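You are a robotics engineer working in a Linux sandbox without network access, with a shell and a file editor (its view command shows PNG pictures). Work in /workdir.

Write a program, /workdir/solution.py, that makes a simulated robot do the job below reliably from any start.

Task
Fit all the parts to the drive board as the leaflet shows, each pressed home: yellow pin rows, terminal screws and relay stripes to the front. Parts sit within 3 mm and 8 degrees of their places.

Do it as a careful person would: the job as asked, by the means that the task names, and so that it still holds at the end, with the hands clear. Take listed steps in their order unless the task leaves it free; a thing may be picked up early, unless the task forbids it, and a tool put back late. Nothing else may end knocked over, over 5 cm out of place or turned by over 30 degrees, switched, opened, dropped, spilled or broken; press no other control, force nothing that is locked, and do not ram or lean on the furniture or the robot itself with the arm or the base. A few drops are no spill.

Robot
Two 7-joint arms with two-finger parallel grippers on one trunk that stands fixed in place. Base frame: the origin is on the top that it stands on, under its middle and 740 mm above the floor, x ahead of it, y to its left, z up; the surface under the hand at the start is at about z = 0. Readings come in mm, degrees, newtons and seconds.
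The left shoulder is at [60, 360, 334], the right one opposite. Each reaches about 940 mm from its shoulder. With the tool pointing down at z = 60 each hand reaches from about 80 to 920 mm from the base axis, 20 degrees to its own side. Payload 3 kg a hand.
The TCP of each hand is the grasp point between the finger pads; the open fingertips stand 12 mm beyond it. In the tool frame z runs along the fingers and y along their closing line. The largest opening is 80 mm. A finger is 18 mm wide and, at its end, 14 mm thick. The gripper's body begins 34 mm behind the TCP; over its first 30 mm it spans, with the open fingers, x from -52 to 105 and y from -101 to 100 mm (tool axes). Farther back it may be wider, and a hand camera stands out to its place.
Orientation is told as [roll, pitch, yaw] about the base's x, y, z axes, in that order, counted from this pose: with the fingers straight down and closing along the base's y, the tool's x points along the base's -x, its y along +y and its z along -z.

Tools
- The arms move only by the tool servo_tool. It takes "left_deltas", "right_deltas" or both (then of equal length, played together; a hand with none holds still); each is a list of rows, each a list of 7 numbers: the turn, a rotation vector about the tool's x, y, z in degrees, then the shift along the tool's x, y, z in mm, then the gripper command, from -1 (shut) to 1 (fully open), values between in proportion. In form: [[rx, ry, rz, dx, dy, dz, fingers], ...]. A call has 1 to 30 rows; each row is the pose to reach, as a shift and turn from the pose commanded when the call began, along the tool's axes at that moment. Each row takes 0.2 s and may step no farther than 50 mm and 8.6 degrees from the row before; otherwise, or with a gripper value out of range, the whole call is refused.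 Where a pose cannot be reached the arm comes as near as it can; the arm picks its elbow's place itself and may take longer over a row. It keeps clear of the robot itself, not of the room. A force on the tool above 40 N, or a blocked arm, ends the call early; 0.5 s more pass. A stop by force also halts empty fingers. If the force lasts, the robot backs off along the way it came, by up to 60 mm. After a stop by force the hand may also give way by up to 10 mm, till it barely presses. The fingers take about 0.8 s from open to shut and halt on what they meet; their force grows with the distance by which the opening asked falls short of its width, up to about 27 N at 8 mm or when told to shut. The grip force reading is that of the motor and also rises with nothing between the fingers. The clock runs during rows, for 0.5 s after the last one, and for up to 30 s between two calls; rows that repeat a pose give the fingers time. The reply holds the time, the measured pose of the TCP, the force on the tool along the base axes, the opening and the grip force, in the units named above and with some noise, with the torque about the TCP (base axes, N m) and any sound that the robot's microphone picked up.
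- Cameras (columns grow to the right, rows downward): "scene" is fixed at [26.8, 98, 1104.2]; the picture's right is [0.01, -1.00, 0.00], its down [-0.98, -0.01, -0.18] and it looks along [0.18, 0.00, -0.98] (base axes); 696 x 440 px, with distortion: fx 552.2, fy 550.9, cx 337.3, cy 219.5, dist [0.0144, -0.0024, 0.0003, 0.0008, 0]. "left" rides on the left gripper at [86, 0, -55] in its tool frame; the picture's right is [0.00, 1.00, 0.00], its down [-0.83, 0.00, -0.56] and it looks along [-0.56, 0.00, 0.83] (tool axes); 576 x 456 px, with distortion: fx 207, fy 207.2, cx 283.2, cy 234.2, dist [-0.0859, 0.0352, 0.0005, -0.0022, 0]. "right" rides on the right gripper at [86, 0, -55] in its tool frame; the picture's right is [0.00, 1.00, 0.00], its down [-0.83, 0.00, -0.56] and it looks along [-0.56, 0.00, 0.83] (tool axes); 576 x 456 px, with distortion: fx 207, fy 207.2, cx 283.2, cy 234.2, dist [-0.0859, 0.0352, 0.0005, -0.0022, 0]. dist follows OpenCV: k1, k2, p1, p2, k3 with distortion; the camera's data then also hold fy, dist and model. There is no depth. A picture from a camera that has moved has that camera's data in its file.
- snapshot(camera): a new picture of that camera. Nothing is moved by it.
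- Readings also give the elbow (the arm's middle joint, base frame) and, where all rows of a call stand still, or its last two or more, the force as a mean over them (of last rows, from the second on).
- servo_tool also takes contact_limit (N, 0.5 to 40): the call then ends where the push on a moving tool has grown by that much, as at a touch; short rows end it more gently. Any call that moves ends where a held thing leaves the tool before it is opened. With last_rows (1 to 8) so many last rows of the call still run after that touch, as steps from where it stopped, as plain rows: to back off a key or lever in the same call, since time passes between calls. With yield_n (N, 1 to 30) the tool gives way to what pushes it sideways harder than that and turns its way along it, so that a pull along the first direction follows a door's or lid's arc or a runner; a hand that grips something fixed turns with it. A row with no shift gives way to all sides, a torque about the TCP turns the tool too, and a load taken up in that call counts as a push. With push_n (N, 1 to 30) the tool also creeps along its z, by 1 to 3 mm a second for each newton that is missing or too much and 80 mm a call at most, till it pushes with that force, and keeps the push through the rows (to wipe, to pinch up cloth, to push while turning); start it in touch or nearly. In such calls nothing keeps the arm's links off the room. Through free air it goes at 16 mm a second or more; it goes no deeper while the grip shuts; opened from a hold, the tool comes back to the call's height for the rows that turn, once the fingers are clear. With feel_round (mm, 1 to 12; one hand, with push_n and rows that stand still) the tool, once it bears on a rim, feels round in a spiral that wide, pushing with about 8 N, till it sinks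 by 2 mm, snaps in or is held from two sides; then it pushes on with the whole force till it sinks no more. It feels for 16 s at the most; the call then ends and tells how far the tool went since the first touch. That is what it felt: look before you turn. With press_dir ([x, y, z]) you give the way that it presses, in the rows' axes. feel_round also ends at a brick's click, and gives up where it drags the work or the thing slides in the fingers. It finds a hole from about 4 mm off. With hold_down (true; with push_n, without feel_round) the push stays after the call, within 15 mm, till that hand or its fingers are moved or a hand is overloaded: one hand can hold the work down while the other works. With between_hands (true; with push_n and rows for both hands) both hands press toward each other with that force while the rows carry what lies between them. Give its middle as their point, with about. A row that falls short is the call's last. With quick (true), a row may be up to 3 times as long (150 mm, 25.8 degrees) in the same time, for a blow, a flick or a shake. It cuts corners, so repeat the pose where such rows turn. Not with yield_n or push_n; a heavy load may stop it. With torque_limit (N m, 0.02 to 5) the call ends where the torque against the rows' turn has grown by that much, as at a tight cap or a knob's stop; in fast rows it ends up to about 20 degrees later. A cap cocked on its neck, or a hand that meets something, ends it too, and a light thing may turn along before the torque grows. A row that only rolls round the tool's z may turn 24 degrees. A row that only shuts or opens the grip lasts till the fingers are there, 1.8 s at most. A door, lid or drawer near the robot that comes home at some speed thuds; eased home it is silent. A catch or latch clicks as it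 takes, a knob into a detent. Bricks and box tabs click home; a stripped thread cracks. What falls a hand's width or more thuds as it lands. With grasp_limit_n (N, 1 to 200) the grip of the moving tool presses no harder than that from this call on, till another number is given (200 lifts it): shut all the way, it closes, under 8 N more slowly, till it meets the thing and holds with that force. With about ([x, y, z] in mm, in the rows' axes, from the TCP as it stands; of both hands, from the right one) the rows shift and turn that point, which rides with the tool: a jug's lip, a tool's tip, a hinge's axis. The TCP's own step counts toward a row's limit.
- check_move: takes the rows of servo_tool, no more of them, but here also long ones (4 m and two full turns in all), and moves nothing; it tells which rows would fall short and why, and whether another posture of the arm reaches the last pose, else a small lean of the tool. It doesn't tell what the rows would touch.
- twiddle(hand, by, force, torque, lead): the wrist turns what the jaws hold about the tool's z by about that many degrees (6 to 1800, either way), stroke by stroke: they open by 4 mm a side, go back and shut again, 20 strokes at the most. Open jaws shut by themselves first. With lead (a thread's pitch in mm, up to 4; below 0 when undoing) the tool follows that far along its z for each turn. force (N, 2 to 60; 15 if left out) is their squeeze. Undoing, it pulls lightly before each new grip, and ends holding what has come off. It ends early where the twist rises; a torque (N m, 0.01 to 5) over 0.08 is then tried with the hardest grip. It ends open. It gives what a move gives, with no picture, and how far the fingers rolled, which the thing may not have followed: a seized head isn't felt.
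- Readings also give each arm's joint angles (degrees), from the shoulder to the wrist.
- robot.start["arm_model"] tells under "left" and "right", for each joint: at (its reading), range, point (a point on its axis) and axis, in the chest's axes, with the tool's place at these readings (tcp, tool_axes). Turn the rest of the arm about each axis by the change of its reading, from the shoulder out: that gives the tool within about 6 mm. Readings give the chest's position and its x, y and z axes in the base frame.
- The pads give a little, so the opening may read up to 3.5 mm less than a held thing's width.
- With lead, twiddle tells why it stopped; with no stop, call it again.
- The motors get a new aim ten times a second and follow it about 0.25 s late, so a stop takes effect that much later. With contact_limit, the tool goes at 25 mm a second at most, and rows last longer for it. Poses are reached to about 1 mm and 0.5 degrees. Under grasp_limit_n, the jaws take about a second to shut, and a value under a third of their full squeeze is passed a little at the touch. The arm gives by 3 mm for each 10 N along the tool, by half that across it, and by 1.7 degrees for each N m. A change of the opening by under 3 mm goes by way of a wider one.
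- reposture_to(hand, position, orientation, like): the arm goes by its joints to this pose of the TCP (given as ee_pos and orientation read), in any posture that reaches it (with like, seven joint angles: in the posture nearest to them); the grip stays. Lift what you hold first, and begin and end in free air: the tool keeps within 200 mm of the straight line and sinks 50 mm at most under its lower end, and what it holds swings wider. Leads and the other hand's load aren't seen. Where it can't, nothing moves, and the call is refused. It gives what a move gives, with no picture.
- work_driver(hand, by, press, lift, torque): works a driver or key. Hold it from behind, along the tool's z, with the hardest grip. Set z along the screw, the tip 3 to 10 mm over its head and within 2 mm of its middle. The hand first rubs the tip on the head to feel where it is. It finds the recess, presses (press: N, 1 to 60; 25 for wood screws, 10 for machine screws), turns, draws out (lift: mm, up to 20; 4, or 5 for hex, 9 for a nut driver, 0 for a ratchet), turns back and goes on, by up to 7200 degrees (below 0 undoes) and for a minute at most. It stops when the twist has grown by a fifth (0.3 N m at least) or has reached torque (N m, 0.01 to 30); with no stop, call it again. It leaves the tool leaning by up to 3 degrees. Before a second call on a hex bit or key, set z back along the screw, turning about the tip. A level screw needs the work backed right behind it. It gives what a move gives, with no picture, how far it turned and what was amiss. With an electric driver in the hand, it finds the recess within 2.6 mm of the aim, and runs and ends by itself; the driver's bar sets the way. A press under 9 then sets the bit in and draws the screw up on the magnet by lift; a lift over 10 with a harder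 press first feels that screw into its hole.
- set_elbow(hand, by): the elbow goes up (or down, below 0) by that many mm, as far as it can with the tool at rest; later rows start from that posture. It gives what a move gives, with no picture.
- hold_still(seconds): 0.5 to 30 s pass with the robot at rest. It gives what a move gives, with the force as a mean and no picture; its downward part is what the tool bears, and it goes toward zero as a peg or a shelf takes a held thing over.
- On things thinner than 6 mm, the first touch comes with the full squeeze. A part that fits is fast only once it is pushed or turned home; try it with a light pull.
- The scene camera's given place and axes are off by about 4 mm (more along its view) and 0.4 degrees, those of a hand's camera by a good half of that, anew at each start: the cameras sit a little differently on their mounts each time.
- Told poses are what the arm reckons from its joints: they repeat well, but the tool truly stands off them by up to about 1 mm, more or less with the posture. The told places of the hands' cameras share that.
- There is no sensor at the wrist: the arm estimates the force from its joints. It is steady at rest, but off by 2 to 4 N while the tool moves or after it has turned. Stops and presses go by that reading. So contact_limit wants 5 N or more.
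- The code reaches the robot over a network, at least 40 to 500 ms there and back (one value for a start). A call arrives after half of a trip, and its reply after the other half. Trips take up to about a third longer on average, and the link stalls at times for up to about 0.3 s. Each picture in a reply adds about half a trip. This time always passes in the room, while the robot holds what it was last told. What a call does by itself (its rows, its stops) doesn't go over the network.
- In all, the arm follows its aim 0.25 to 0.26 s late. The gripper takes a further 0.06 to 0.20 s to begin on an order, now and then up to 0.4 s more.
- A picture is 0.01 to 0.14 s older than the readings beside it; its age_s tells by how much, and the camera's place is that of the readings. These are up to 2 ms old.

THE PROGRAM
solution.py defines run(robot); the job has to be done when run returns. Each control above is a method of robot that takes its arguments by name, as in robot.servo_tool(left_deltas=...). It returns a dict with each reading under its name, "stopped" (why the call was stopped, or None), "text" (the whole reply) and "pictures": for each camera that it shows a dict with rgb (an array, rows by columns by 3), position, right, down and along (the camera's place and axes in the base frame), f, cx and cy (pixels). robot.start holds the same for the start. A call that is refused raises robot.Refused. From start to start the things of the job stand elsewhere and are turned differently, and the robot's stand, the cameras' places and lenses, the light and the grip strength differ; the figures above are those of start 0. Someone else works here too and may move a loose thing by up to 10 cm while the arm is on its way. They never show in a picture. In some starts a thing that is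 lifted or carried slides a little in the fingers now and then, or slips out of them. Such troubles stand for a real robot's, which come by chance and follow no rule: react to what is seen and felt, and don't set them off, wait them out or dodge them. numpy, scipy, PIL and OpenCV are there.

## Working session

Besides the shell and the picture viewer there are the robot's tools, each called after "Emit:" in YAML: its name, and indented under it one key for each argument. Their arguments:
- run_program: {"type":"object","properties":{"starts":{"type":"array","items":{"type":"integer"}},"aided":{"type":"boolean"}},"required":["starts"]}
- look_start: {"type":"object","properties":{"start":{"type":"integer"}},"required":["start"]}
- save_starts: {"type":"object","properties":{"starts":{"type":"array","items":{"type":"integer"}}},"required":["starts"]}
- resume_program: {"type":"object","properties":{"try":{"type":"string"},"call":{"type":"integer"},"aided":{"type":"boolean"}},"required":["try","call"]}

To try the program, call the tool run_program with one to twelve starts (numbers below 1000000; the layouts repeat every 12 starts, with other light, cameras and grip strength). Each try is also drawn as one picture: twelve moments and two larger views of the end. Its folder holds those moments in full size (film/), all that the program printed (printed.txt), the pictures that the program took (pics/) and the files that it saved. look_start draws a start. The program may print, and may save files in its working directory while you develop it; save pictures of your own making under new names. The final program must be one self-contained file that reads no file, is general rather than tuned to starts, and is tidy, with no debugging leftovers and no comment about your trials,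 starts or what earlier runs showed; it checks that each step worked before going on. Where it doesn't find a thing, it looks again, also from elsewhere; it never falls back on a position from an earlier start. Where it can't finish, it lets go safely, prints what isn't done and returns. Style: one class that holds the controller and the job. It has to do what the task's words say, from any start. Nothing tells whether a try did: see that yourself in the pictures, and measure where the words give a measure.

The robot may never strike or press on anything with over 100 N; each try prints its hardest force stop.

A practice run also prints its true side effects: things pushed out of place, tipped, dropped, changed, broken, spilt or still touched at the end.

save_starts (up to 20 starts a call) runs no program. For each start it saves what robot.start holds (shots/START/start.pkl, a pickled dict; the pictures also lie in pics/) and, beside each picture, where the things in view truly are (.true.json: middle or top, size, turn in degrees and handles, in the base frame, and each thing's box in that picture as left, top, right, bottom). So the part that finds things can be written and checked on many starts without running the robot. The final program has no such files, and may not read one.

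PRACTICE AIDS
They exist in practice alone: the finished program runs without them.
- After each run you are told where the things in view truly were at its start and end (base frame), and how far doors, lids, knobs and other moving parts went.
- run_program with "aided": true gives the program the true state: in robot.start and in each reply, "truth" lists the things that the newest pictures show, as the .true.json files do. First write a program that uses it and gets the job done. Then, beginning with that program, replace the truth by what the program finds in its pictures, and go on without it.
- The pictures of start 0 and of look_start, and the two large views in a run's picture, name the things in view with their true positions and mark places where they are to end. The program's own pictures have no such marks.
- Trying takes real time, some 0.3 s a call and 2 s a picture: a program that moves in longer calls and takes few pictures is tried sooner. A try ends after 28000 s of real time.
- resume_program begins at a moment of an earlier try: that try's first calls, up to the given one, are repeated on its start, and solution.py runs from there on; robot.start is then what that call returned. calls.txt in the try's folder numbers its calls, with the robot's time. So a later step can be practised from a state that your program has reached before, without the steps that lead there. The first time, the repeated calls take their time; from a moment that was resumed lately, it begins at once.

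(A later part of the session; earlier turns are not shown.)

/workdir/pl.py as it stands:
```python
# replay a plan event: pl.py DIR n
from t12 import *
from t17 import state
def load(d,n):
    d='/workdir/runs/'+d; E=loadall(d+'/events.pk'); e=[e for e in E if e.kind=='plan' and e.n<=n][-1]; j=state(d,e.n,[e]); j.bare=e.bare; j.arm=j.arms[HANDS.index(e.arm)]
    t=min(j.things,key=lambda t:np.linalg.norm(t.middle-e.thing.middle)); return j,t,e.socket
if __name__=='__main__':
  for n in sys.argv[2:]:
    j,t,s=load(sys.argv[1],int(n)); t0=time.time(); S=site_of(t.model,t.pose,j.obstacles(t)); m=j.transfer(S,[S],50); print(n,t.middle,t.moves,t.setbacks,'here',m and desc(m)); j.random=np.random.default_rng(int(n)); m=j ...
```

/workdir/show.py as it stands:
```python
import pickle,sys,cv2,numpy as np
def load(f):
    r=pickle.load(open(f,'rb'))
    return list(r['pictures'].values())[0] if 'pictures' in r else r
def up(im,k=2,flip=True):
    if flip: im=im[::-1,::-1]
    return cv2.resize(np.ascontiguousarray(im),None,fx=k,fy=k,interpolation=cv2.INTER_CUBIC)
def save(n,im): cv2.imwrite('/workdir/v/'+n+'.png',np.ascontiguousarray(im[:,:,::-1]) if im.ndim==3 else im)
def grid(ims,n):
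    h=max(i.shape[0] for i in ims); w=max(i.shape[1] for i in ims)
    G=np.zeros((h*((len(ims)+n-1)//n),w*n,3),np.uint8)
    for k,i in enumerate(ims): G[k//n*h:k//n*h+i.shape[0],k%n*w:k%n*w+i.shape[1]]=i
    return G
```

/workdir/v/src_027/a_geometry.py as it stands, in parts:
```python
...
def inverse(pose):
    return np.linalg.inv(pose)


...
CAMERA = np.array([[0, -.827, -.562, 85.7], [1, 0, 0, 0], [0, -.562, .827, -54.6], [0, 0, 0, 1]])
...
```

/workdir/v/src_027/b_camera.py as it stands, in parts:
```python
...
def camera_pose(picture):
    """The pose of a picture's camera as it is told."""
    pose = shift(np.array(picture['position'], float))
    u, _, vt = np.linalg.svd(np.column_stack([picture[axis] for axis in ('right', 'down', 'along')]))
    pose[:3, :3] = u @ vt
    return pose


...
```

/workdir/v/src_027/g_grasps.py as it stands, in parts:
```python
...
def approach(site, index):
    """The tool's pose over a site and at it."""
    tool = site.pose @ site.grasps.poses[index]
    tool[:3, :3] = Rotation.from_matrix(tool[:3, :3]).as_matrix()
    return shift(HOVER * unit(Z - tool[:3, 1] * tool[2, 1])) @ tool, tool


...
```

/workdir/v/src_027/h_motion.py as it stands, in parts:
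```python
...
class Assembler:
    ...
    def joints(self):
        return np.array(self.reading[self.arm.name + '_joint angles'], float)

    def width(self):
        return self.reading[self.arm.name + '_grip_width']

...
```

```bash
cd /workdir && ls runs/027_start174 && head -c 1500 runs/027_start174/calls.txt; echo; grep -n "left the tool\|thud\|force" runs/027_start174/calls.txt | head -20; echo; cat runs/027_start175/printed.txt | head -40; grep -n "left the tool\|thud\|force" runs/027_start175/calls.txt | head -20; ls runs/027_start174/pics | wc -l; ls runs/027_start174/pics | head -5; for d in runs/027_*; do stat -c '%n %y' $d/film.png; done
```

```text
calls.txt
film
film.png
pics
printed.txt
solution.py
1 0.3 s snapshot
2 0.4 s snapshot
3 2.4 s servo_tool
4 4.1 s reposture_to
5 5.9 s reposture_to
6 6.0 s snapshot
7 7.8 s servo_tool
8 10.3 s reposture_to
9 10.4 s snapshot
10 13.7 s reposture_to
11 15.9 s reposture_to
12 16.6 s servo_tool
13 16.7 s snapshot
14 19.5 s servo_tool
15 19.6 s snapshot
16 20.7 s servo_tool
17 23.1 s reposture_to
18 25.4 s reposture_to
19 27.4 s reposture_to
20 29.5 s reposture_to
21 29.5 s snapshot
22 32.7 s reposture_to
23 34.3 s reposture_to
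24 36.7 s reposture_to
25 39.3 s reposture_to
26 40.1 s servo_tool
27 40.1 s snapshot
28 41.2 s servo_tool
29 42.4 s reposture_to
30 45.3 s reposture_to
31 49.0 s servo_tool
32 49.0 s snapshot
33 53.3 s servo_tool
34 53.4 s snapshot
35 56.1 s servo_tool
36 56.1 s snapshot
37 62.2 s servo_tool
38 62.3 s snapshot
39 73.6 s servo_tool
40 73.7 s snapshot
41 74.7 s servo_tool
42 80.3 s reposture_to
43 81.2 s servo_tool
44 81.3 s snapshot
45 86.8 s servo_tool
46 86.8 s snapshot
47 90.0 s servo_tool
48 90.0 s snapshot
49 94.5 s servo_tool
50 94.5 s snapshot
51 95.9 s servo_tool
52 97.5 s reposture_to
53 99.1 s reposture_to
54 100.7 s reposture_to
55 101.4 s servo_tool
56 101.5 s snapshot
57 102.6 s servo_tool
58 104.4 s reposture_to
59 106.2 s reposture_to
60 107.9 s reposture_to
61 109.7 s reposture_to
62 110.4 s servo_tool
63 110.5 s snapshot
64 116.0 s servo_tool
65 116.0 s snapshot
66 117.4 s servo_tool
67 117.4 s snapshot
68 122.6 s servo_tool
69 122.7 s snapshot
70 125.0 s servo_tool
71 126.9 s reposture_to
72 

Setback: the right arm stopped: stopped (right hand): the force on the tool passed its limit at 40 N (the readings are from after the stop); the commanded pose is now the measured one.
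Setback with a blue processor module: the left arm stopped: stopped in row 8 (left hand): the held thing left the tool; the commanded pose is now the measured one.
Setback with a blue processor module: the left arm finds no way there.
Setback with a blue processor module: the fingers missed the blue processor module.
Setback with a green terminal plug: the right arm finds no way there.
Setback with a green terminal plug: the left arm finds no way there.
Setback with a green terminal plug: the right arm stopped: stopped (right hand): the held thing left the tool; the commanded pose is now the measured one.
Setback with a green terminal plug: the green terminal plug is not where it was seen.
Setback with a green terminal plug: there is no way to take up the green terminal plug.
Setback with a green terminal plug: no camera can get a view.
Setback with a green terminal plug: no camera can get a view.
Setback with a green terminal plug: no camera can get a view.
Setback with a green terminal plug: no camera can get a view.
Setback with a green terminal plug: the green terminal plug is not where it was seen.
Setback with a green terminal plug: the green terminal plug is not where it was seen.
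Setback with a green terminal plug: the green terminal plug is not where it was seen.
Setback with a green terminal plug: no camera can get a view.
Setback with a green terminal plug: there is no way to take up the green terminal plug.
Setback with a green terminal plug: the green terminal plug is not where it was seen.
Setback with a green terminal plug: no green terminal plug is to be seen.
Setback with a green terminal plug: the green terminal plug is not where it was seen.
Setback with a green terminal plug: no camera can get a view.
Setback with a green terminal plug: the green terminal plug is not where it was seen.
Setback with a green terminal plug: no green terminal plug is to be seen.
Setback with a green terminal plug: the green terminal plug is not where it was seen.
Setback with a green terminal plug: no green terminal plug is to be seen.
Setback with a green terminal plug: no camera can get a view.
Setback with a green terminal plug: the green terminal plug is not where it was seen.
Setback with a green terminal plug: no camera can get a view.
Setback with a green terminal plug: no camera can get a view.
Setback with a green terminal plug: the green terminal plug is not where it was seen.
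Setback with a green terminal plug: no green terminal plug is to be seen.
Setback with a green terminal plug: the green terminal plug is not where it was seen.
Setback with a green terminal plug: the green terminal plug is not where it was seen.
Setback with a green terminal plug: no green terminal plug is to be seen.
Not done: a green terminal plug is not fitted.
784
000_left.json
000_left.png
000_right.json
000_right.png
000_scene.json
runs/027_start168/film.png 1970-01-01 00:00:00.000000000 +0000
runs/027_start169/film.png 1970-01-01 00:00:00.000000000 +0000
runs/027_start170/film.png 1970-01-01 00:00:00.000000000 +0000
runs/027_start171/film.png 1970-01-01 00:00:00.000000000 +0000
runs/027_start172/film.png 1970-01-01 00:00:00.000000000 +0000
runs/027_start173/film.png 1970-01-01 00:00:00.000000000 +0000
runs/027_start174/film.png 1970-01-01 00:00:00.000000000 +0000
runs/027_start175/film.png 1970-01-01 00:00:00.000000000 +0000
```

View /workdir/runs/027_start174/film.png

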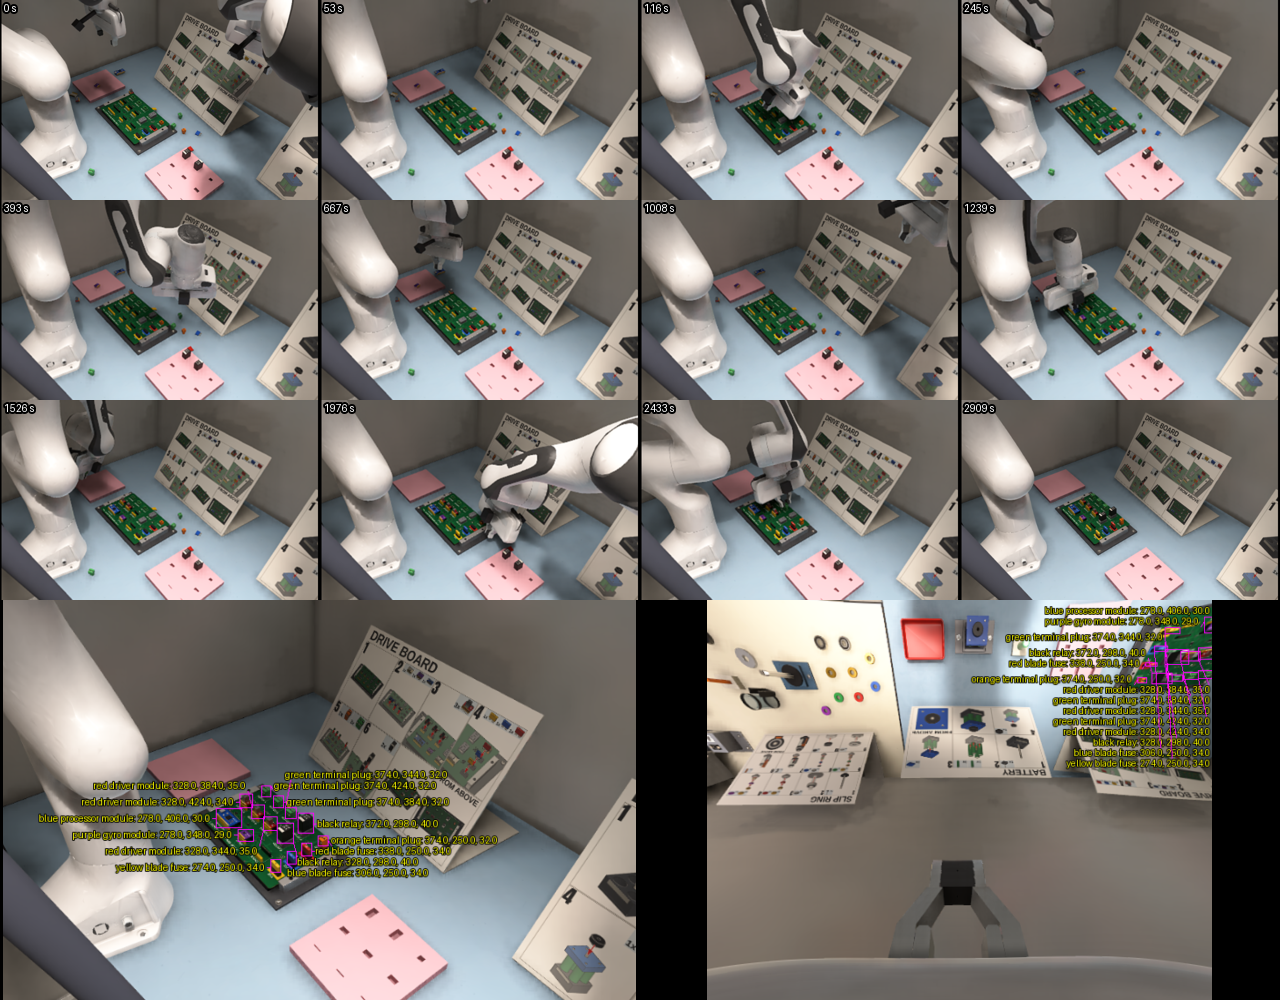

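View /workdir/runs/027_start175/film.png

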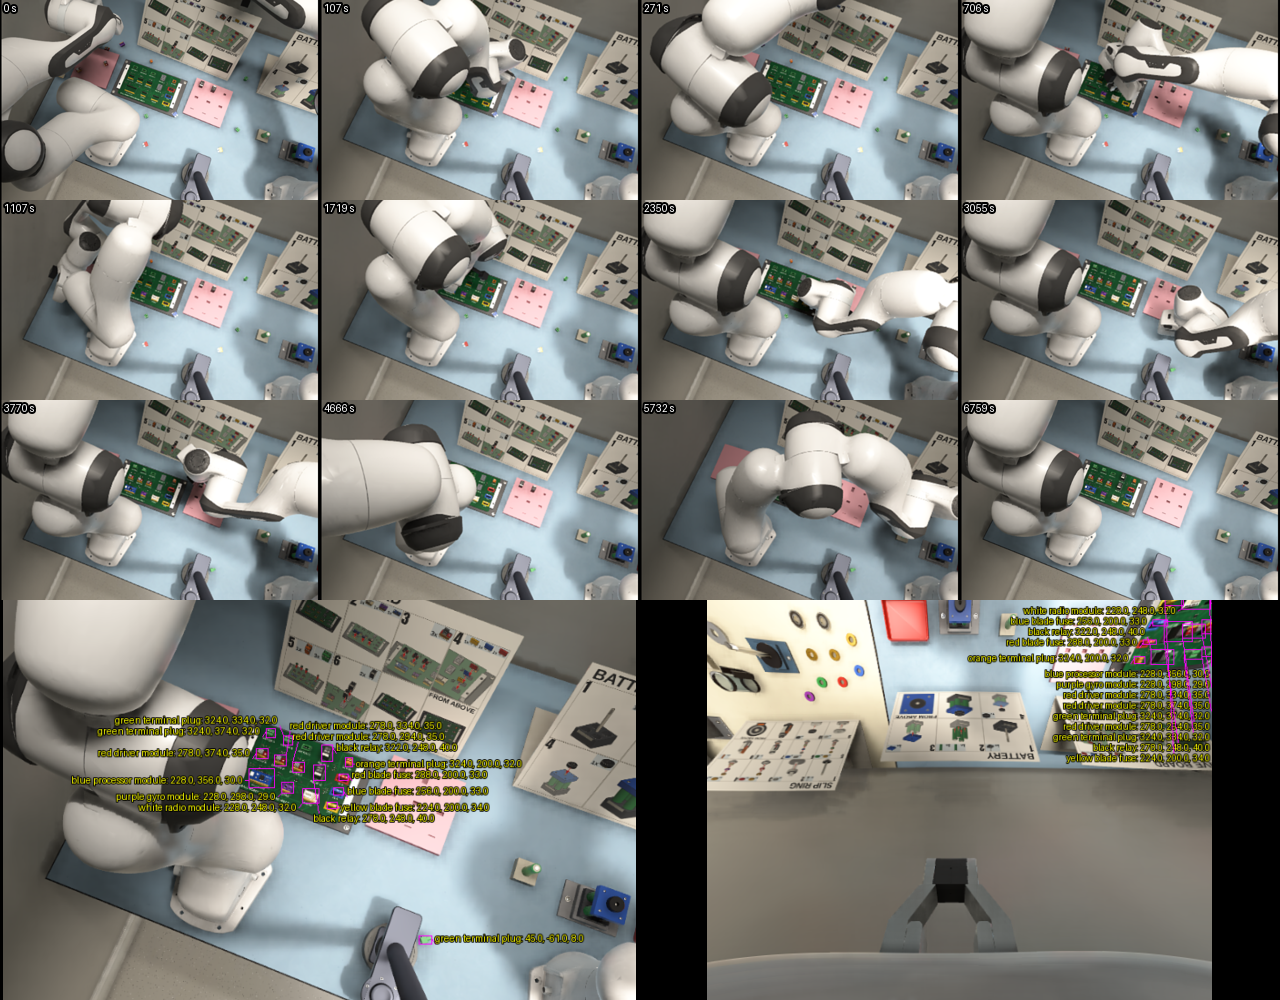

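```bash
cd /workdir && cat runs/027_start174/pics/010_*.json | head -30; cat sv.py; cat > cl.py <<'EOF'
from dev import *
d=sys.argv[1]; a,b=int(sys.argv[2]),int(sys.argv[3])
snaps=[l.split() for l in open(d+'/calls.txt') if 'snapshot' in l]
for f in sorted(glob.glob(d+'/pics/*.json')):
    n=int(os.path.basename(f).split('_')[0])
    if a<=n<=b and n>0:
        j=json.load(open(f)); P=camera_pose(j); T=P@inverse(CAMERA)
        s=snaps[n-1]
        hit=P[:3,3]+P[:3,2]*(-P[2,3]/min(P[2,2],-.05))
        print(n,os.path.basename(f)[4],'c'+s[0],s[1],'tcp',T[:3,3].round().astype(int),'z',T[:3,2].round(1),'cam',P[:3,3].round().astype(int))
EOF
python3 cl.py runs/027_start174 44 100
```

```text
{"position": [394.5, -360.3, 715.7], "right": [-0.0021, 1.0, 0.003], "down": [0.8271, 0.0001, 0.5621], "along": [0.5621, 0.0037, -0.8271], "f": 207.0, "cx": 283.2, "cy": 234.2, "fy": 207.2, "dist": [-0.0859, 0.0352, 0.0005, -0.0022, 0], "model": "radial", "age_s": 0.085}from pl import *
def one(a):
    d,n=a.split(':'); n=int(n)
    j,t,s=load(d,n); t0=time.time(); j.random=np.random.default_rng(n); h=j.hold_cost(t.model,t.pose,j.obstacles(t),47)
    k=j.plan_shove(t,h-2)
    print(a,t.model.name[:8],t.middle.round(),'h%.0f'%h,k and '%s %s c%.1f o%.0f t%.0f s%.0f'%(k.arm.name,k.push.round(),k.cost,k.opening,tilt(k.way[1]),j.strain_of(k.arm,k.way)),'%.0fs'%(time.time()-t0),flush=True)
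Pool(2).map(one,sys.argv[1:],1)
44 l c125 212.1 tcp [570 230 342] z [ 0.3  0.  -1. ] cam [611 293 410]
47 l c144 265.9 tcp [ 285 -310  333] z [-0.3 -0.1 -1. ] cam [ 223 -338  408]
50 l c156 281.3 tcp [300 456  95] z [-0.4  0.2 -0.9] cam [329 364 126]
55 l c178 325.9 tcp [371 346  82] z [-0.4 -0.1 -0.9] cam [399 435 123]
58 l c198 368.7 tcp [382 348  76] z [-0.2  0.4 -0.9] cam [320 284 126]
60 l c203 380.5 tcp [374 345  84] z [-0.4  0.1 -0.9] cam [403 257 124]
63 l c209 399.6 tcp [341 259  78] z [ 0.   0.2 -1. ] cam [253 253 129]
70 l c227 461.3 tcp [336 381  99] z [ 0.2 -0.2 -1. ] cam [245 414 132]
78 l c243 513.4 tcp [407 387  90] z [ 0.  -0.3 -0.9] cam [330 442 127]
81 l c249 522.0 tcp [286 327  97] z [-0.4  0.3 -0.9] cam [385 340 120]
83 l c253 540.9 tcp [324 289 102] z [-0.4  0.3 -0.9] cam [422 302 125]
86 l c259 551.2 tcp [340 247  98] z [-0.1 -0.4 -0.9] cam [279 317 138]
95 r c282 588.8 tcp [308 441 104] z [-0.1  0.3 -0.9] cam [287 345 131]
98 r c290 630.0 tcp [306 373  96] z [-0.3  0.1 -1. ] cam [403 360 122]
100 r c294 634.2 tcp [340 374  91] z [-0.3  0.3 -0.9] cam [334 277 120]
```

```bash
cd /workdir && ls runs/027_start174/pics/*.png | sed 's/.*\///;s/.png//' | sort -n | head -30 | tr '\n' ' '; grep -c snapshot runs/027_start174/calls.txt; cat > cl.py <<'EOF'
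from dev import *
def shots(d):
    snaps=[l.split() for l in open(d+'/calls.txt') if 'snapshot' in l]
    fs=sorted([f for f in glob.glob(d+'/pics/*.json') if not os.path.basename(f).startswith('000_')],key=lambda f:int(os.path.basename(f).split('_')[0]))
    return list(zip(snaps,fs))
if __name__=='__main__':
  d=sys.argv[1]; a,b=int(sys.argv[2]),int(sys.argv[3])
  for s,f in shots(d):
    if a<=int(s[0])<=b:
        j=json.load(open(f)); P=camera_pose(j); T=P@inverse(CAMERA)
        print(os.path.basename(f)[:-5],'c'+s[0],s[1],'tcp',T[:3,3].round().astype(int),'z',T[:3,2].round(1),'cam',P[:3,3].round().astype(int))
EOF
python3 cl.py runs/027_start174 130 330
```

```text
000_left 000_right 000_scene 001_left 002_right 007_left 010_right 015_right 018_right 025_right 033_right 039_left 042_left 044_left 047_left 050_left 055_left 058_left 060_left 063_left 070_left 078_left 081_left 083_left 086_left 095_right 098_right 100_right 102_right 105_right 389
162_left c136 255.2 tcp [232 680  52] z [-0.3  0.4 -0.9] cam [261 584  65]
171_left c144 265.9 tcp [151 588  73] z [-0.6 -0.2 -0.8] cam [224 659  72]
176_left c149 271.7 tcp [246 561  55] z [ 0.4 -0.4 -0.8] cam [150 590  65]
179_left c151 275.4 tcp [266 558  71] z [ 0.4 -0.4 -0.8] cam [169 588  81]
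184_left c156 281.3 tcp [166 557  70] z [-0.6 -0.1 -0.8] cam [252 610  61]
191_left c162 290.8 tcp [234 629  56] z [-0.2  0.4 -0.9] cam [234 530  78]
193_left c164 305.1 tcp [209 603  52] z [-0.3  0.5 -0.8] cam [254 512  48]
198_left c168 310.8 tcp [209 602  51] z [-0.3  0.5 -0.8] cam [254 511  47]
208_left c176 323.3 tcp [631 566 222] z [ 0.3 -0.3 -0.9] cam [660 516 305]
210_left c178 325.9 tcp [530 563 104] z [ 0.3 -0.3 -0.9] cam [558 512 188]
217_left c185 336.6 tcp [510 629 115] z [ 0.2  0.2 -1. ] cam [578 650 188]
225_left c192 345.8 tcp [608 626 202] z [ 0.4  0.  -0.9] cam [662 654 284]
232_left c198 368.7 tcp [375 328  86] z [-0.5 -0.3 -0.8] cam [444 402  86]
234_left c200 371.7 tcp [368 305  80] z [-0.6  0.3 -0.8] cam [468 288  71]
237_left c203 380.5 tcp [472 300  63] z [ 0.2 -0.2 -1. ] cam [379 324  97]
240_left c205 393.1 tcp [437 223 114] z [ 0.2  0.2 -1. ] cam [482 275 188]
242_left c207 397.5 tcp [415 249 112] z [-0.2  0.2 -0.9] cam [352 270 188]
244_left c209 399.6 tcp [419 404 108] z [-0.3 -0.  -0.9] cam [358 420 188]
246_left c211 404.6 tcp [452 476 117] z [ 0.1 -0.2 -1. ] cam [479 409 189]
249_left c213 434.7 tcp [425  68  62] z [ 0.2 -0.1 -1. ] cam [332  65 103]
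251_left c215 438.3 tcp [409  56  79] z [ 0.2 -0.4 -0.9] cam [376 151  94]
253_left c217 441.4 tcp [401 106  68] z [ 0.3 -0.1 -0.9] cam [303 127  88]
259_left c223 452.3 tcp [313  92  70] z [-0.4  0.4 -0.8] cam [411  67  74]
261_left c225 453.8 tcp [290 124  99] z [-0.4  0.4 -0.8] cam [388  98 104]
264_left c227 461.3 tcp [280  94 106] z [-0.1  0.4 -0.9] cam [287 154 188]
266_left c229 463.2 tcp [285 -41 105] z [-0.2  0.4 -0.9] cam [293  19 187]
268_left c231 466.2 tcp [339 -21 105] z [ 0.4  0.2 -0.9] cam [386  12 189]
270_left c233 468.4 tcp [381  98 112] z [ 0.1  0.3 -1. ] cam [404 160 189]
273_left c235 491.3 tcp [375 -20  74] z [ 0.1 -0.2 -1. ] cam [347  70 111]
275_left c237 497.7 tcp [287  44  67] z [-0.2  0.5 -0.8] cam [363 -23  74]
277_left c239 501.5 tcp [332 -10  76] z [-0.3 -0.3 -0.9] cam [406  59  85]
279_left c241 509.5 tcp [299  98  78] z [-0.1  0.4 -0.9] cam [307  -3  93]
281_left c243 513.4 tcp [271  35  82] z [-0.3  0.4 -0.9] cam [368  20 109]
284_left c245 518.6 tcp [217 -53 116] z [ 0.1  0.2 -1. ] cam [279 -20 189]
286_left c247 520.2 tcp [337 -53 115] z [ 0.1  0.2 -1. ] cam [399 -20 188]
288_left c249 522.0 tcp [340  75 114] z [ 0.1  0.2 -1. ] cam [402 108 188]
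290_left c251 525.6 tcp [305  61 110] z [-0.2  0.2 -0.9] cam [280 121 188]
292_left c253 540.9 tcp [346  72 150] z [-0.2  0.2 -0.9] cam [321 132 228]
294_left c255 543.2 tcp [ 307 -108  159] z [-0.1  0.2 -1. ] cam [321 -35 228]
297_left c257 546.8 tcp [408 -48 148] z [ 0.3 -0.  -0.9] cam [469 -35 228]
299_left c259 551.2 tcp [454  63 148] z [-0.   0.4 -0.9] cam [483 118 228]
301_left c261 553.4 tcp [450 236 152] z [ 0.1  0.3 -1. ] cam [465 299 230]
303_left c263 556.7 tcp [367 263 148] z [-0.2  0.3 -0.9] cam [309 287 228]
305_left c265 558.9 tcp [378 446 146] z [-0.4 -0.1 -0.9] cam [323 471 227]
307_left c267 564.2 tcp [435 518 147] z [ 0.2 -0.3 -0.9] cam [458 461 228]
309_left c269 570.3 tcp [522 589 155] z [-0.3 -0.  -0.9] cam [473 642 227]
311_left c271 572.2 tcp [370 597 143] z [-0.4  0.1 -0.9] cam [319 621 228]
313_left c273 574.3 tcp [208 605 142] z [-0.4  0.1 -0.9] cam [157 630 227]
318_left c277 580.0 tcp [208 -62 143] z [-0.4  0.1 -0.9] cam [157 -38 228]
323_right c282 588.8 tcp [206 143 153] z [-0.3 -0.1 -1. ] cam [143 117 229]
326_right c285 594.7 tcp [207 267 146] z [-0.3  0.1 -0.9] cam [154 298 228]
329_right c288 599.2 tcp [233 421 172] z [-0.5  0.2 -0.9] cam [186 376 250]
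332_right c290 630.0 tcp [234 423 194] z [-0.5  0.2 -0.9] cam [187 379 272]
334_right c292 632.1 tcp [352 318 157] z [-0.2 -0.1 -1. ] cam [286 292 229]
336_right c294 634.2 tcp [357 153 156] z [-0.2 -0.3 -1. ] cam [286 145 228]
338_right c296 637.6 tcp [439 198 150] z [ 0.1 -0.3 -1. ] cam [437 132 227]
340_right c298 639.6 tcp [433  24 150] z [ 0.1 -0.3 -1. ] cam [439 -42 228]
342_right c300 641.6 tcp [281  29 146] z [ 0.  -0.4 -0.9] cam [297 -28 229]
345_right c303 644.8 tcp [126  29 146] z [-0.  -0.4 -0.9] cam [128 -30 229]
349_right c307 649.9 tcp [188 144 152] z [-0.3 -0.1 -1. ] cam [125 121 228]
352_right c310 658.0 tcp [190 289 143] z [-0.6  0.2 -0.8] cam [252 208 146]
357_left c314 667.0 tcp [354 486 147] z [-0.3 -0.2 -0.9] cam [293 483 228]
359_left c316 671.7 tcp [421 535 152] z [ 0.1 -0.2 -1. ] cam [462 481 228]
362_left c319 676.7 tcp [477 575 153] z [-0.1  0.2 -1. ] cam [444 634 229]
364_left c321 678.7 tcp [319 575 149] z [-0.3  0.2 -0.9] cam [306 638 227]
366_left c323 681.8 tcp [186 631 146] z [-0.4  0.2 -0.9] cam [126 622 228]
371_left c328 688.0 tcp [433 366 163] z [-0.1 -0.1 -1. ] cam [463 293 228]
374_left c330 719.7 tcp [429 480 156] z [-0.  -0.3 -0.9] cam [485 434 228]
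```

```bash
cd /workdir && sed -n 160,186p runs/027_start174/calls.txt | tr '\n' ';'; cat > mo.py <<'EOF'
import sys,cv2,numpy as np
d=sys.argv[1]; ims=[]
import glob
for n in sys.argv[3:]:
    f=glob.glob(f'{d}/pics/{int(n):03d}_*.png')[0]; im=cv2.imread(f); cv2.putText(im,n,(5,20),0,.7,(0,255,255),2); ims.append(im)
while len(ims)%3: ims.append(0*ims[0])
cv2.imwrite(sys.argv[2],np.vstack([np.hstack(ims[i:i+3]) for i in range(0,len(ims),3)]))
EOF
python3 mo.py runs/027_start174 /tmp/m1.png 193 198 208 210 217 225; python3 cl.py runs/027_start175 1 140 | head -40
```

```text
160 289.8 s reposture_to;161 290.8 s servo_tool;162 290.8 s snapshot;163 305.1 s servo_tool;164 305.1 s snapshot;165 308.0 s servo_tool;166 309.0 s servo_tool;167 310.7 s servo_tool;168 310.8 s snapshot;169 312.7 s servo_tool;170 314.0 s reposture_to;171 315.1 s reposture_to;172 316.9 s reposture_to;173 318.2 s servo_tool;174 322.5 s servo_tool;175 323.2 s servo_tool;176 323.3 s snapshot;177 325.9 s servo_tool;178 325.9 s snapshot;179 327.2 s servo_tool;180 329.2 s reposture_to;181 331.0 s reposture_to;182 333.5 s reposture_to;183 335.4 s reposture_to;184 336.5 s servo_tool;185 336.6 s snapshot;186 338.4 s servo_tool;001_left c1 0.5 tcp [332 504 254] z [-0. -0. -1.] cam [246 504 309]
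002_right c2 1.2 tcp [639  64 268] z [ 0. -0. -1.] cam [554  64 323]
007_left c6 8.7 tcp [479 359 662] z [-0. -0. -1.] cam [393 360 717]
011_left c9 13.4 tcp [479 359 661] z [-0. -0. -1.] cam [393 360 716]
012_right c10 14.2 tcp [648 -19 418] z [ 0. -0. -1.] cam [562 -19 472]
015_left c12 16.9 tcp [479 359 661] z [-0. -0. -1.] cam [393 360 716]
020_right c16 23.0 tcp [ 478 -360  662] z [ 0. -0. -1.] cam [ 392 -360  716]
023_right c18 29.5 tcp [ 519 -283  339] z [ 0.2 -0.  -1. ] cam [ 561 -346  408]
025_right c20 33.4 tcp [529   6 339] z [ 0.2 -0.  -1. ] cam [570 -57 407]
028_right c22 37.6 tcp [198  20 338] z [-0.  -0.2 -1. ] cam [233 -45 408]
031_right c24 43.3 tcp [279 246 336] z [-0.2  0.  -1. ] cam [208 233 407]
036_left c28 52.5 tcp [554 183 338] z [ 0.1  0.2 -1. ] cam [565 255 409]
038_left c30 56.4 tcp [543 470 337] z [ 0.1  0.2 -1. ] cam [554 543 408]
041_left c32 60.7 tcp [273 490 328] z [-0.4  0.1 -0.9] cam [233 538 408]
045_left c35 69.6 tcp [ 280 -333  341] z [-0.2  0.1 -1. ] cam [ 205 -327  410]
054_left c42 87.9 tcp [291 333 102] z [ 0.1 -0.4 -0.9] cam [204 376 133]
065_left c50 101.6 tcp [307 394 101] z [-0.4  0.2 -0.9] cam [342 303 127]
068_left c52 107.3 tcp [327 264  82] z [-0.   0.4 -0.9] cam [243 246 138]
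074_left c57 114.8 tcp [292 274  92] z [-0.4  0.  -0.9] cam [338 190 126]
076_left c59 118.6 tcp [270 273 107] z [-0.2  0.4 -0.9] cam [236 182 134]
081_left c63 127.2 tcp [283 286  81] z [-0.4 -0.1 -0.9] cam [288 373 133]
084_left c65 131.1 tcp [282 291 100] z [-0.4 -0.  -0.9] cam [355 357 125]
091_left c71 142.2 tcp [341 276  79] z [-0.   0.2 -1. ] cam [266 301 142]
096_left c75 147.7 tcp [375 217  81] z [-0.   0.2 -1. ] cam [299 242 144]
099_left c77 150.5 tcp [290 212  82] z [ 0.1  0.3 -0.9] cam [203 218 134]
107_right c83 167.7 tcp [293 371  92] z [-0.2  0.4 -0.9] cam [244 288 124]
109_right c85 172.9 tcp [276 373  98] z [-0.3  0.1 -0.9] cam [361 321 119]
111_right c87 175.8 tcp [221 298 104] z [-0.3  0.1 -0.9] cam [306 246 124]
114_right c89 178.3 tcp [259 241  97] z [-0.3  0.1 -0.9] cam [344 189 118]
116_right c91 183.4 tcp [264 261  99] z [ 0.2  0.2 -1. ] cam [213 177 125]
123_right c97 192.5 tcp [307 353  82] z [-0.1 -0.  -1. ] cam [227 364 145]
125_right c99 195.2 tcp [369 324  80] z [-0.1 -0.  -1. ] cam [290 335 143]
127_right c101 199.6 tcp [300 325 101] z [ 0.1  0.3 -1. ] cam [255 238 127]
130_right c103 202.0 tcp [334 281 103] z [ 0.1  0.3 -1. ] cam [289 194 130]
135_right c108 209.4 tcp [292 241 106] z [ 0.3  0.1 -0.9] cam [194 244 132]
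138_right c110 213.3 tcp [291 213 163] z [-0.1  0.1 -1. ] cam [214 228 227]
140_right c112 220.2 tcp [352 284 161] z [ 0.2 -0.1 -1. ] cam [392 220 229]
143_right c114 227.4 tcp [290 381 144] z [-0.4  0.2 -0.9] cam [238 401 228]
146_right c117 235.3 tcp [129 178 128] z [-0.3  0.2 -0.9] cam [ 76 198 213]
148_right c119 238.7 tcp [126  81 147] z [-0.4 -0.1 -0.9] cam [ 68  66 229]
```

View /tmp/m1.png

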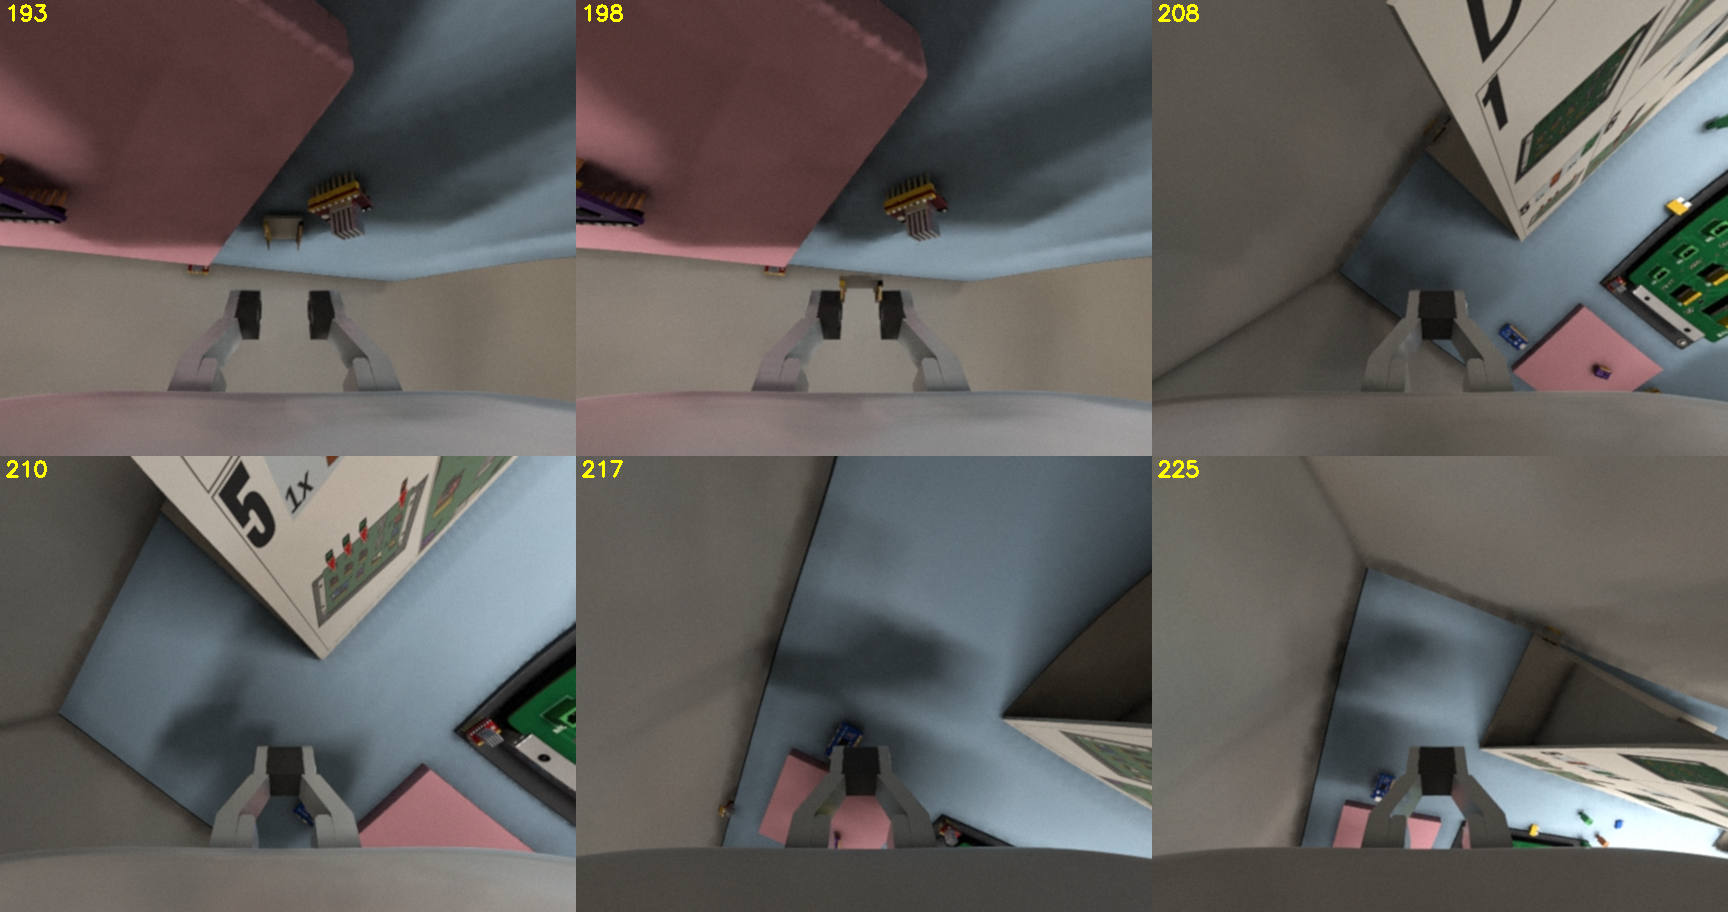

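```bash
cd /workdir; cat t21.py; python3 cl.py runs/027_start175 1000 1500 | awk '{print $1,$2,$3,$5,$6,$7,$8}' | tail -75
```

```text
# kinematic run of the whole job on stored worlds: t21.py "range(12)" [seed]
from t12 import *
import dev
class Mock:
    class Refused(Exception): pass
    def __init__(s):
        s.start=dict(start(0)); s.r=dict(s.start); s.q={h:PARKED.copy() for h in HANDS}; s.r['stopped']=None; s.n=0; s.re=0; s.worst=99
        for h in HANDS: s.r[h+'_grip_width']=0; s.upd(h)
        s.start.update({k:v for k,v in s.r.items() if k!='pictures'})
    def upd(s,h):
        s.n+=1; T=arm_shape(h,s.q[h])[0][0]; s.r=dict(s.r,pictures={}); s.r[h+'_joint angles']=s.q[h].tolist(); s.r[h+'_ee_pos']=T[:3,3].round(1).tolist(); s.r[h+'_orientation']=Rotation.from_matrix((T@DOWN)[:3,:3]).as_euler('xyz',degrees=True).round(1).tolist(); return s.r
    def servo_tool(s,**kw):
        h='left' if 'left_deltas' in kw else 'right'; rows=np.array(kw[h+'_deltas']); T=s.job.arm.aim
        tr=followed(h,s.q[h][None],np.array([T@nudge(r) for r in rows]))[0][0]; s.worst=min(s.worst,s.job.slack(s.job.arm,tr).min())
        s.q[h]=tr[-1]; s.r[h+'_grip_width']=max((rows[-1,6]+1)*40,s.job.w); return s.upd(h)
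    def reposture_to(s,hand,like,**kw): s.q[hand]=np.array(like); s.job.arm.held and OUT.append('!swung'); s.re+=1; return s.upd(hand)
OUT=[]
_i=Setback.__init__
def _l(self,*a): OUT.append('!%s(%s)'%(a[0][-24:],'<'.join(f.name for f in __import__('traceback').extract_stack()[-4:-2][::-1]))); _i(self,*a)
Setback.__init__=_l
class Sim(Assembler):
    w=0; failed=()
    def snapshot(s): s.robot.n+=1; return Record(pose=s.tool()@CAMERA)
    def examine(s,t):
        V=[]; m=carry(t.true,t.model.middle)
        for _ in range(3): V.append(s.look_at(np.r_[m[:2],max(m[2],ground_under(m,s.ground(m))+4,4)],85,V,subject=t,arms=s.arms))
        s.note(t,t.true,True)
    def seen_again(s,v,m,p,*a): return Record(pose=p,edges=2,colour=1,score=1)
    def board_offset(s,v): return np.zeros(3)
    def take_stock(s,v): pass
    def survey(s): pass
    def doubt(s,t): raise StopIteration
    def pick(s,t,p):
        s.move=p; OUT.append('| '+desc(p)); s.cost+=p.cost+25*bool(p.start.skew or p.start.grasps.weakness[p.index]>4.5); super().pick(t,p)
    def shove(s,t,k):
        OUT.append('| SHOVE %s %s c%.1f o%.0f t%.0f'%(k.arm.name[0],k.push.round(),k.cost,k.opening,tilt(k.way[1]))); s.cost+=25; super().shove(t,k); t.true=t.pose
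    def drag(s,t,k):
        M=k.way[2]@inverse(k.way[1]); OUT.append('| DRAG %s %s tw%.0f'%(k.arm.name[0],carry(M,t.middle).round(),rotation_vector(M)[2])); s.cost+=25; super().drag(t,k); t.true=shift(0,0,2.5)@t.pose
    def grip(s,o): s.w=0 if o else float(s.move.start.grasps.width[s.move.index]); super().grip(o)
    def push(s,d): s.slide(shift(0,0,2.5-d)@s.arm.aim); s.robot.n+=6; s.last_sound='snap'; return s.tool()
    def let_go(s,site):
        t=s.arm.held.thing; m=t.model; P=site.pose
        if not site.in_socket and site is not s.move.start:
            up=max(landings_of(m.name),key=lambda l:l[0]@P[2,:3])[1]; Q=about(carry(P,m.middle),leaning(P[:3,:3]@up,Z))@P
            P=shift(0,0,carry(P,m.corners)[...,2].min()-carry(Q,m.corners)[...,2].min())@Q
        t.true=P; super().let_go(site)
    def fill(s,k):
        OUT.clear(); s.cost=0; n=s.robot.n; t0=time.time(); at={id(t):t.middle for t in s.things}
        if id(k) in s.failed: return False
        try: r=super().fill(k)
        except StopIteration: r=False; s.failed+=(id(k),)
        t=min((t for t in s.things if t.model.name==k.name),key=lambda t:np.linalg.norm(t.middle-s.home(k)[:3,3]) if r else -t.setbacks)
        if not r or s.cost>25 or any(o[0]=='!' for o in OUT): s.out.append('L%d %s %s %s %dc %.0fs '%(s.L,k.name[:10],at[id(t)].round().astype(int),'' if r else 'FAIL',s.robot.n-n,time.time()-t0)+' '.join(dict.fromkeys(OUT))[:330])
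        return r
def sim(L,seed=0):
    j=Sim(Mock()); j.robot.job=j; w=W[L]; vars(j).update(vars(w)); j.arm=j.arms[0]; j.L=L; j.out=[]; j.random=np.random.default_rng(seed)
    j.things=[Record(model=model_of(n),snapped=False,merit=9,moves=0,presses=0,setbacks=0,true=p) for n,p in w.parts]
    for t in j.things: j.note(t,t.true)
    return j
def job(L):
    T=time.time(); j=sim(L,int((sys.argv+[0])[2])); j.work()
    print('\n'.join(j.out+['L%d calls %d repost %d slack %.0f time %.0f'%(L,j.robot.n,j.robot.re,j.robot.worst,time.time()-T)]),flush=True)
if __name__=='__main__': Pool(2).map(job,eval(sys.argv[1]),1)
1315_left c1240 3146.1 [312 -99 50] z
1317_left c1242 3151.9 [ 252 -146 50]
1319_left c1244 3154.6 [ 187 -165 48]
1332_left c1257 3202.8 [149 -53 56] z
1334_left c1259 3208.6 [203 -66 47] z
1336_left c1261 3214.6 [131 21 57] z
1339_left c1263 3225.9 [150 9 115] z
1341_left c1265 3229.5 [179 -87 115] z
1343_left c1267 3232.4 [299 -82 114] z
1345_left c1269 3235.8 [300 93 113] z
1350_left c1274 3262.3 [413 474 37] z
1356_left c1280 3273.4 [336 506 56] z
1363_left c1287 3285.9 [293 487 58] z
1368_left c1292 3299.9 [335 533 104] z
1370_left c1294 3303.7 [412 575 117] z
1372_left c1296 3306.6 [385 440 113] z
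1379_right c1303 3325.4 [337 368 108] z
1382_right c1306 3351.7 [162 -39 78] z
1384_right c1308 3358.6 [ 208 -105 69]
1392_left c1316 3378.1 [139 -52 63] z
1401_left c1324 3414.0 [213 -59 49] z
1406_left c1329 3422.5 [214 -60 48] z
1408_left c1331 3427.6 [225 -7 63] z
1414_left c1337 3441.0 [224 -69 81] z
1416_left c1339 3444.8 [242 -80 60] z
1423_left c1346 3458.8 [220 40 87] z
1428_right c1351 3478.0 [231 -1 67] z
1432_right c1355 3485.4 [231 -2 66] z
1434_right c1357 3492.8 [323 334 73] z
1448_right c1371 3522.1 [386 327 86] z
1454_right c1377 3534.0 [273 335 92] z
1456_right c1379 3538.5 [282 327 100] z
1458_right c1381 3547.9 [355 272 89] z
1460_right c1383 3555.3 [293 380 110] z
1464_right c1387 3565.8 [271 340 142] z
1466_right c1389 3569.0 [266 173 143] z
1468_right c1391 3575.7 [200 101 163] z
1471_right c1393 3582.1 [143 84 160] z
1473_right c1395 3588.2 [157 190 119] z
1476_right c1398 3595.6 [345 258 151] z
1478_right c1400 3598.7 [354 92 156] z
1480_right c1402 3601.8 [350 -73 157] z
1482_right c1404 3605.9 [252 -44 150] z
1484_right c1406 3609.4 [128 -53 146] z
1489_left c1411 3620.8 [413 472 151] z
1491_left c1413 3626.2 [466 538 163] z
1493_left c1415 3629.4 [314 558 153] z
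1495_left c1417 3647.2 [167 590 152] z
1502_right c1424 3693.3 [166 241 84] z
1504_right c1426 3697.3 [182 235 92] z
1506_right c1428 3703.9 [149 136 60] z
1508_right c1430 3713.1 [103 60 119] z
1510_right c1432 3715.9 [204 77 116] z
1514_right c1436 3722.6 [228 201 105] z
1517_right c1439 3727.2 [114 198 104] z
1519_right c1441 3752.6 [ 66 162 127]
1523_right c1445 3760.8 [139 98 152] z
1525_right c1447 3764.0 [308 95 151] z
1528_right c1449 3770.7 [347 108 150] z
1530_right c1451 3773.9 [341 257 149] z
1532_right c1453 3779.0 [298 295 147] z
1534_right c1455 3783.4 [316 413 156] z
1536_right c1457 3790.8 [308 -64 146] z
1538_right c1459 3797.2 [351 -57 151] z
1540_right c1461 3802.9 [128 -50 147] z
1545_left c1466 3814.2 [417 486 149] z
1547_left c1468 3820.3 [462 546 156] z
1549_left c1470 3823.4 [310 548 157] z
1551_left c1472 3840.6 [128 604 143] z
1561_right c1482 3890.2 [276 433 80] z
1563_right c1484 3894.2 [283 413 63] z
1565_right c1486 3898.6 [260 447 75] z
1567_right c1488 3910.5 [267 444 71] z
1569_right c1490 3915.0 [273 422 81] z
1571_right c1492 3918.8 [270 408 70] z
```

```bash
cd /workdir && cat > t30.py <<'EOF'
from t21 import *
import t21,copy
os.makedirs('/tmp/carry',exist_ok=True)
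class S2(Sim):
    k=0
    def plan_shove(s,*a): raise StopIteration
    def plan_drag(s,t,limit):
        if t.setbacks: raise StopIteration
        return super().plan_drag(t,limit)
    def plan(s,t,k,places=27,**kw):
        if places!=27: raise StopIteration
        return super().plan(t,k,**kw)
    def go(s,*poses):
        h=s.arm.held
        if h:
            st=dict(L=s.L,things=[(t.model.name,t.pose,t.boxes) for t in s.things],arm=s.arm.name,q=s.joints(),aim=s.arm.aim,name=h.model.name,pose=h.pose,poses=poses,w=s.width(),pick=approach(h.move.start,h.move.index),sock=h.move.goal.in_socket)
            n=s.robot.re
        try: super().go(*poses)
        finally:
            if h:
                st['swung']=s.robot.re-n; s.k+=1; pickle.dump(st,open('/tmp/carry/%d_%02d.pkl'%(s.L,s.k),'wb'))
t21.Sim=S2
if __name__=='__main__': Pool(2).map(job,eval(sys.argv[1]),1)
EOF
(timeout 560 python3 t30.py "[0,6,7,5,4,2,8,11,1,3,9,10]" 1 > /tmp/t30.log 2>&1 &) ; sleep 100; cat /tmp/t30.log; cat > c1.py <<'EOF'
import glob,pickle,numpy as np
np.set_printoptions(suppress=True,precision=0,linewidth=200)
S=[(f,pickle.load(open(f,'rb'))) for f in sorted(glob.glob('/tmp/carry/*.pkl'))]
print(len(S),sum(s['swung']>0 for f,s in S))
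for f,s in S:
    if s['swung']: print(f[11:-4],s['arm'][0],s['swung'],s['aim'][:3,3],s['poses'][0][:3,3],s['q'])
EOF
python3 c1.py
```

```text
9 3
0_01 l 6 [417. 499.  50.] [278. 150.  74.] [ 47.  29. -47. 155.  60.   6.  28.]
0_03 r 3 [441. 359.  57.] [328. 228.  81.] [ 82.  67. -28.  67.   9.  34.  47.]
0_07 l 4 [ 296. -267.   45.] [325.  50.  73.] [ 43.  47.  25. 104.  51.  28.  62.]
```

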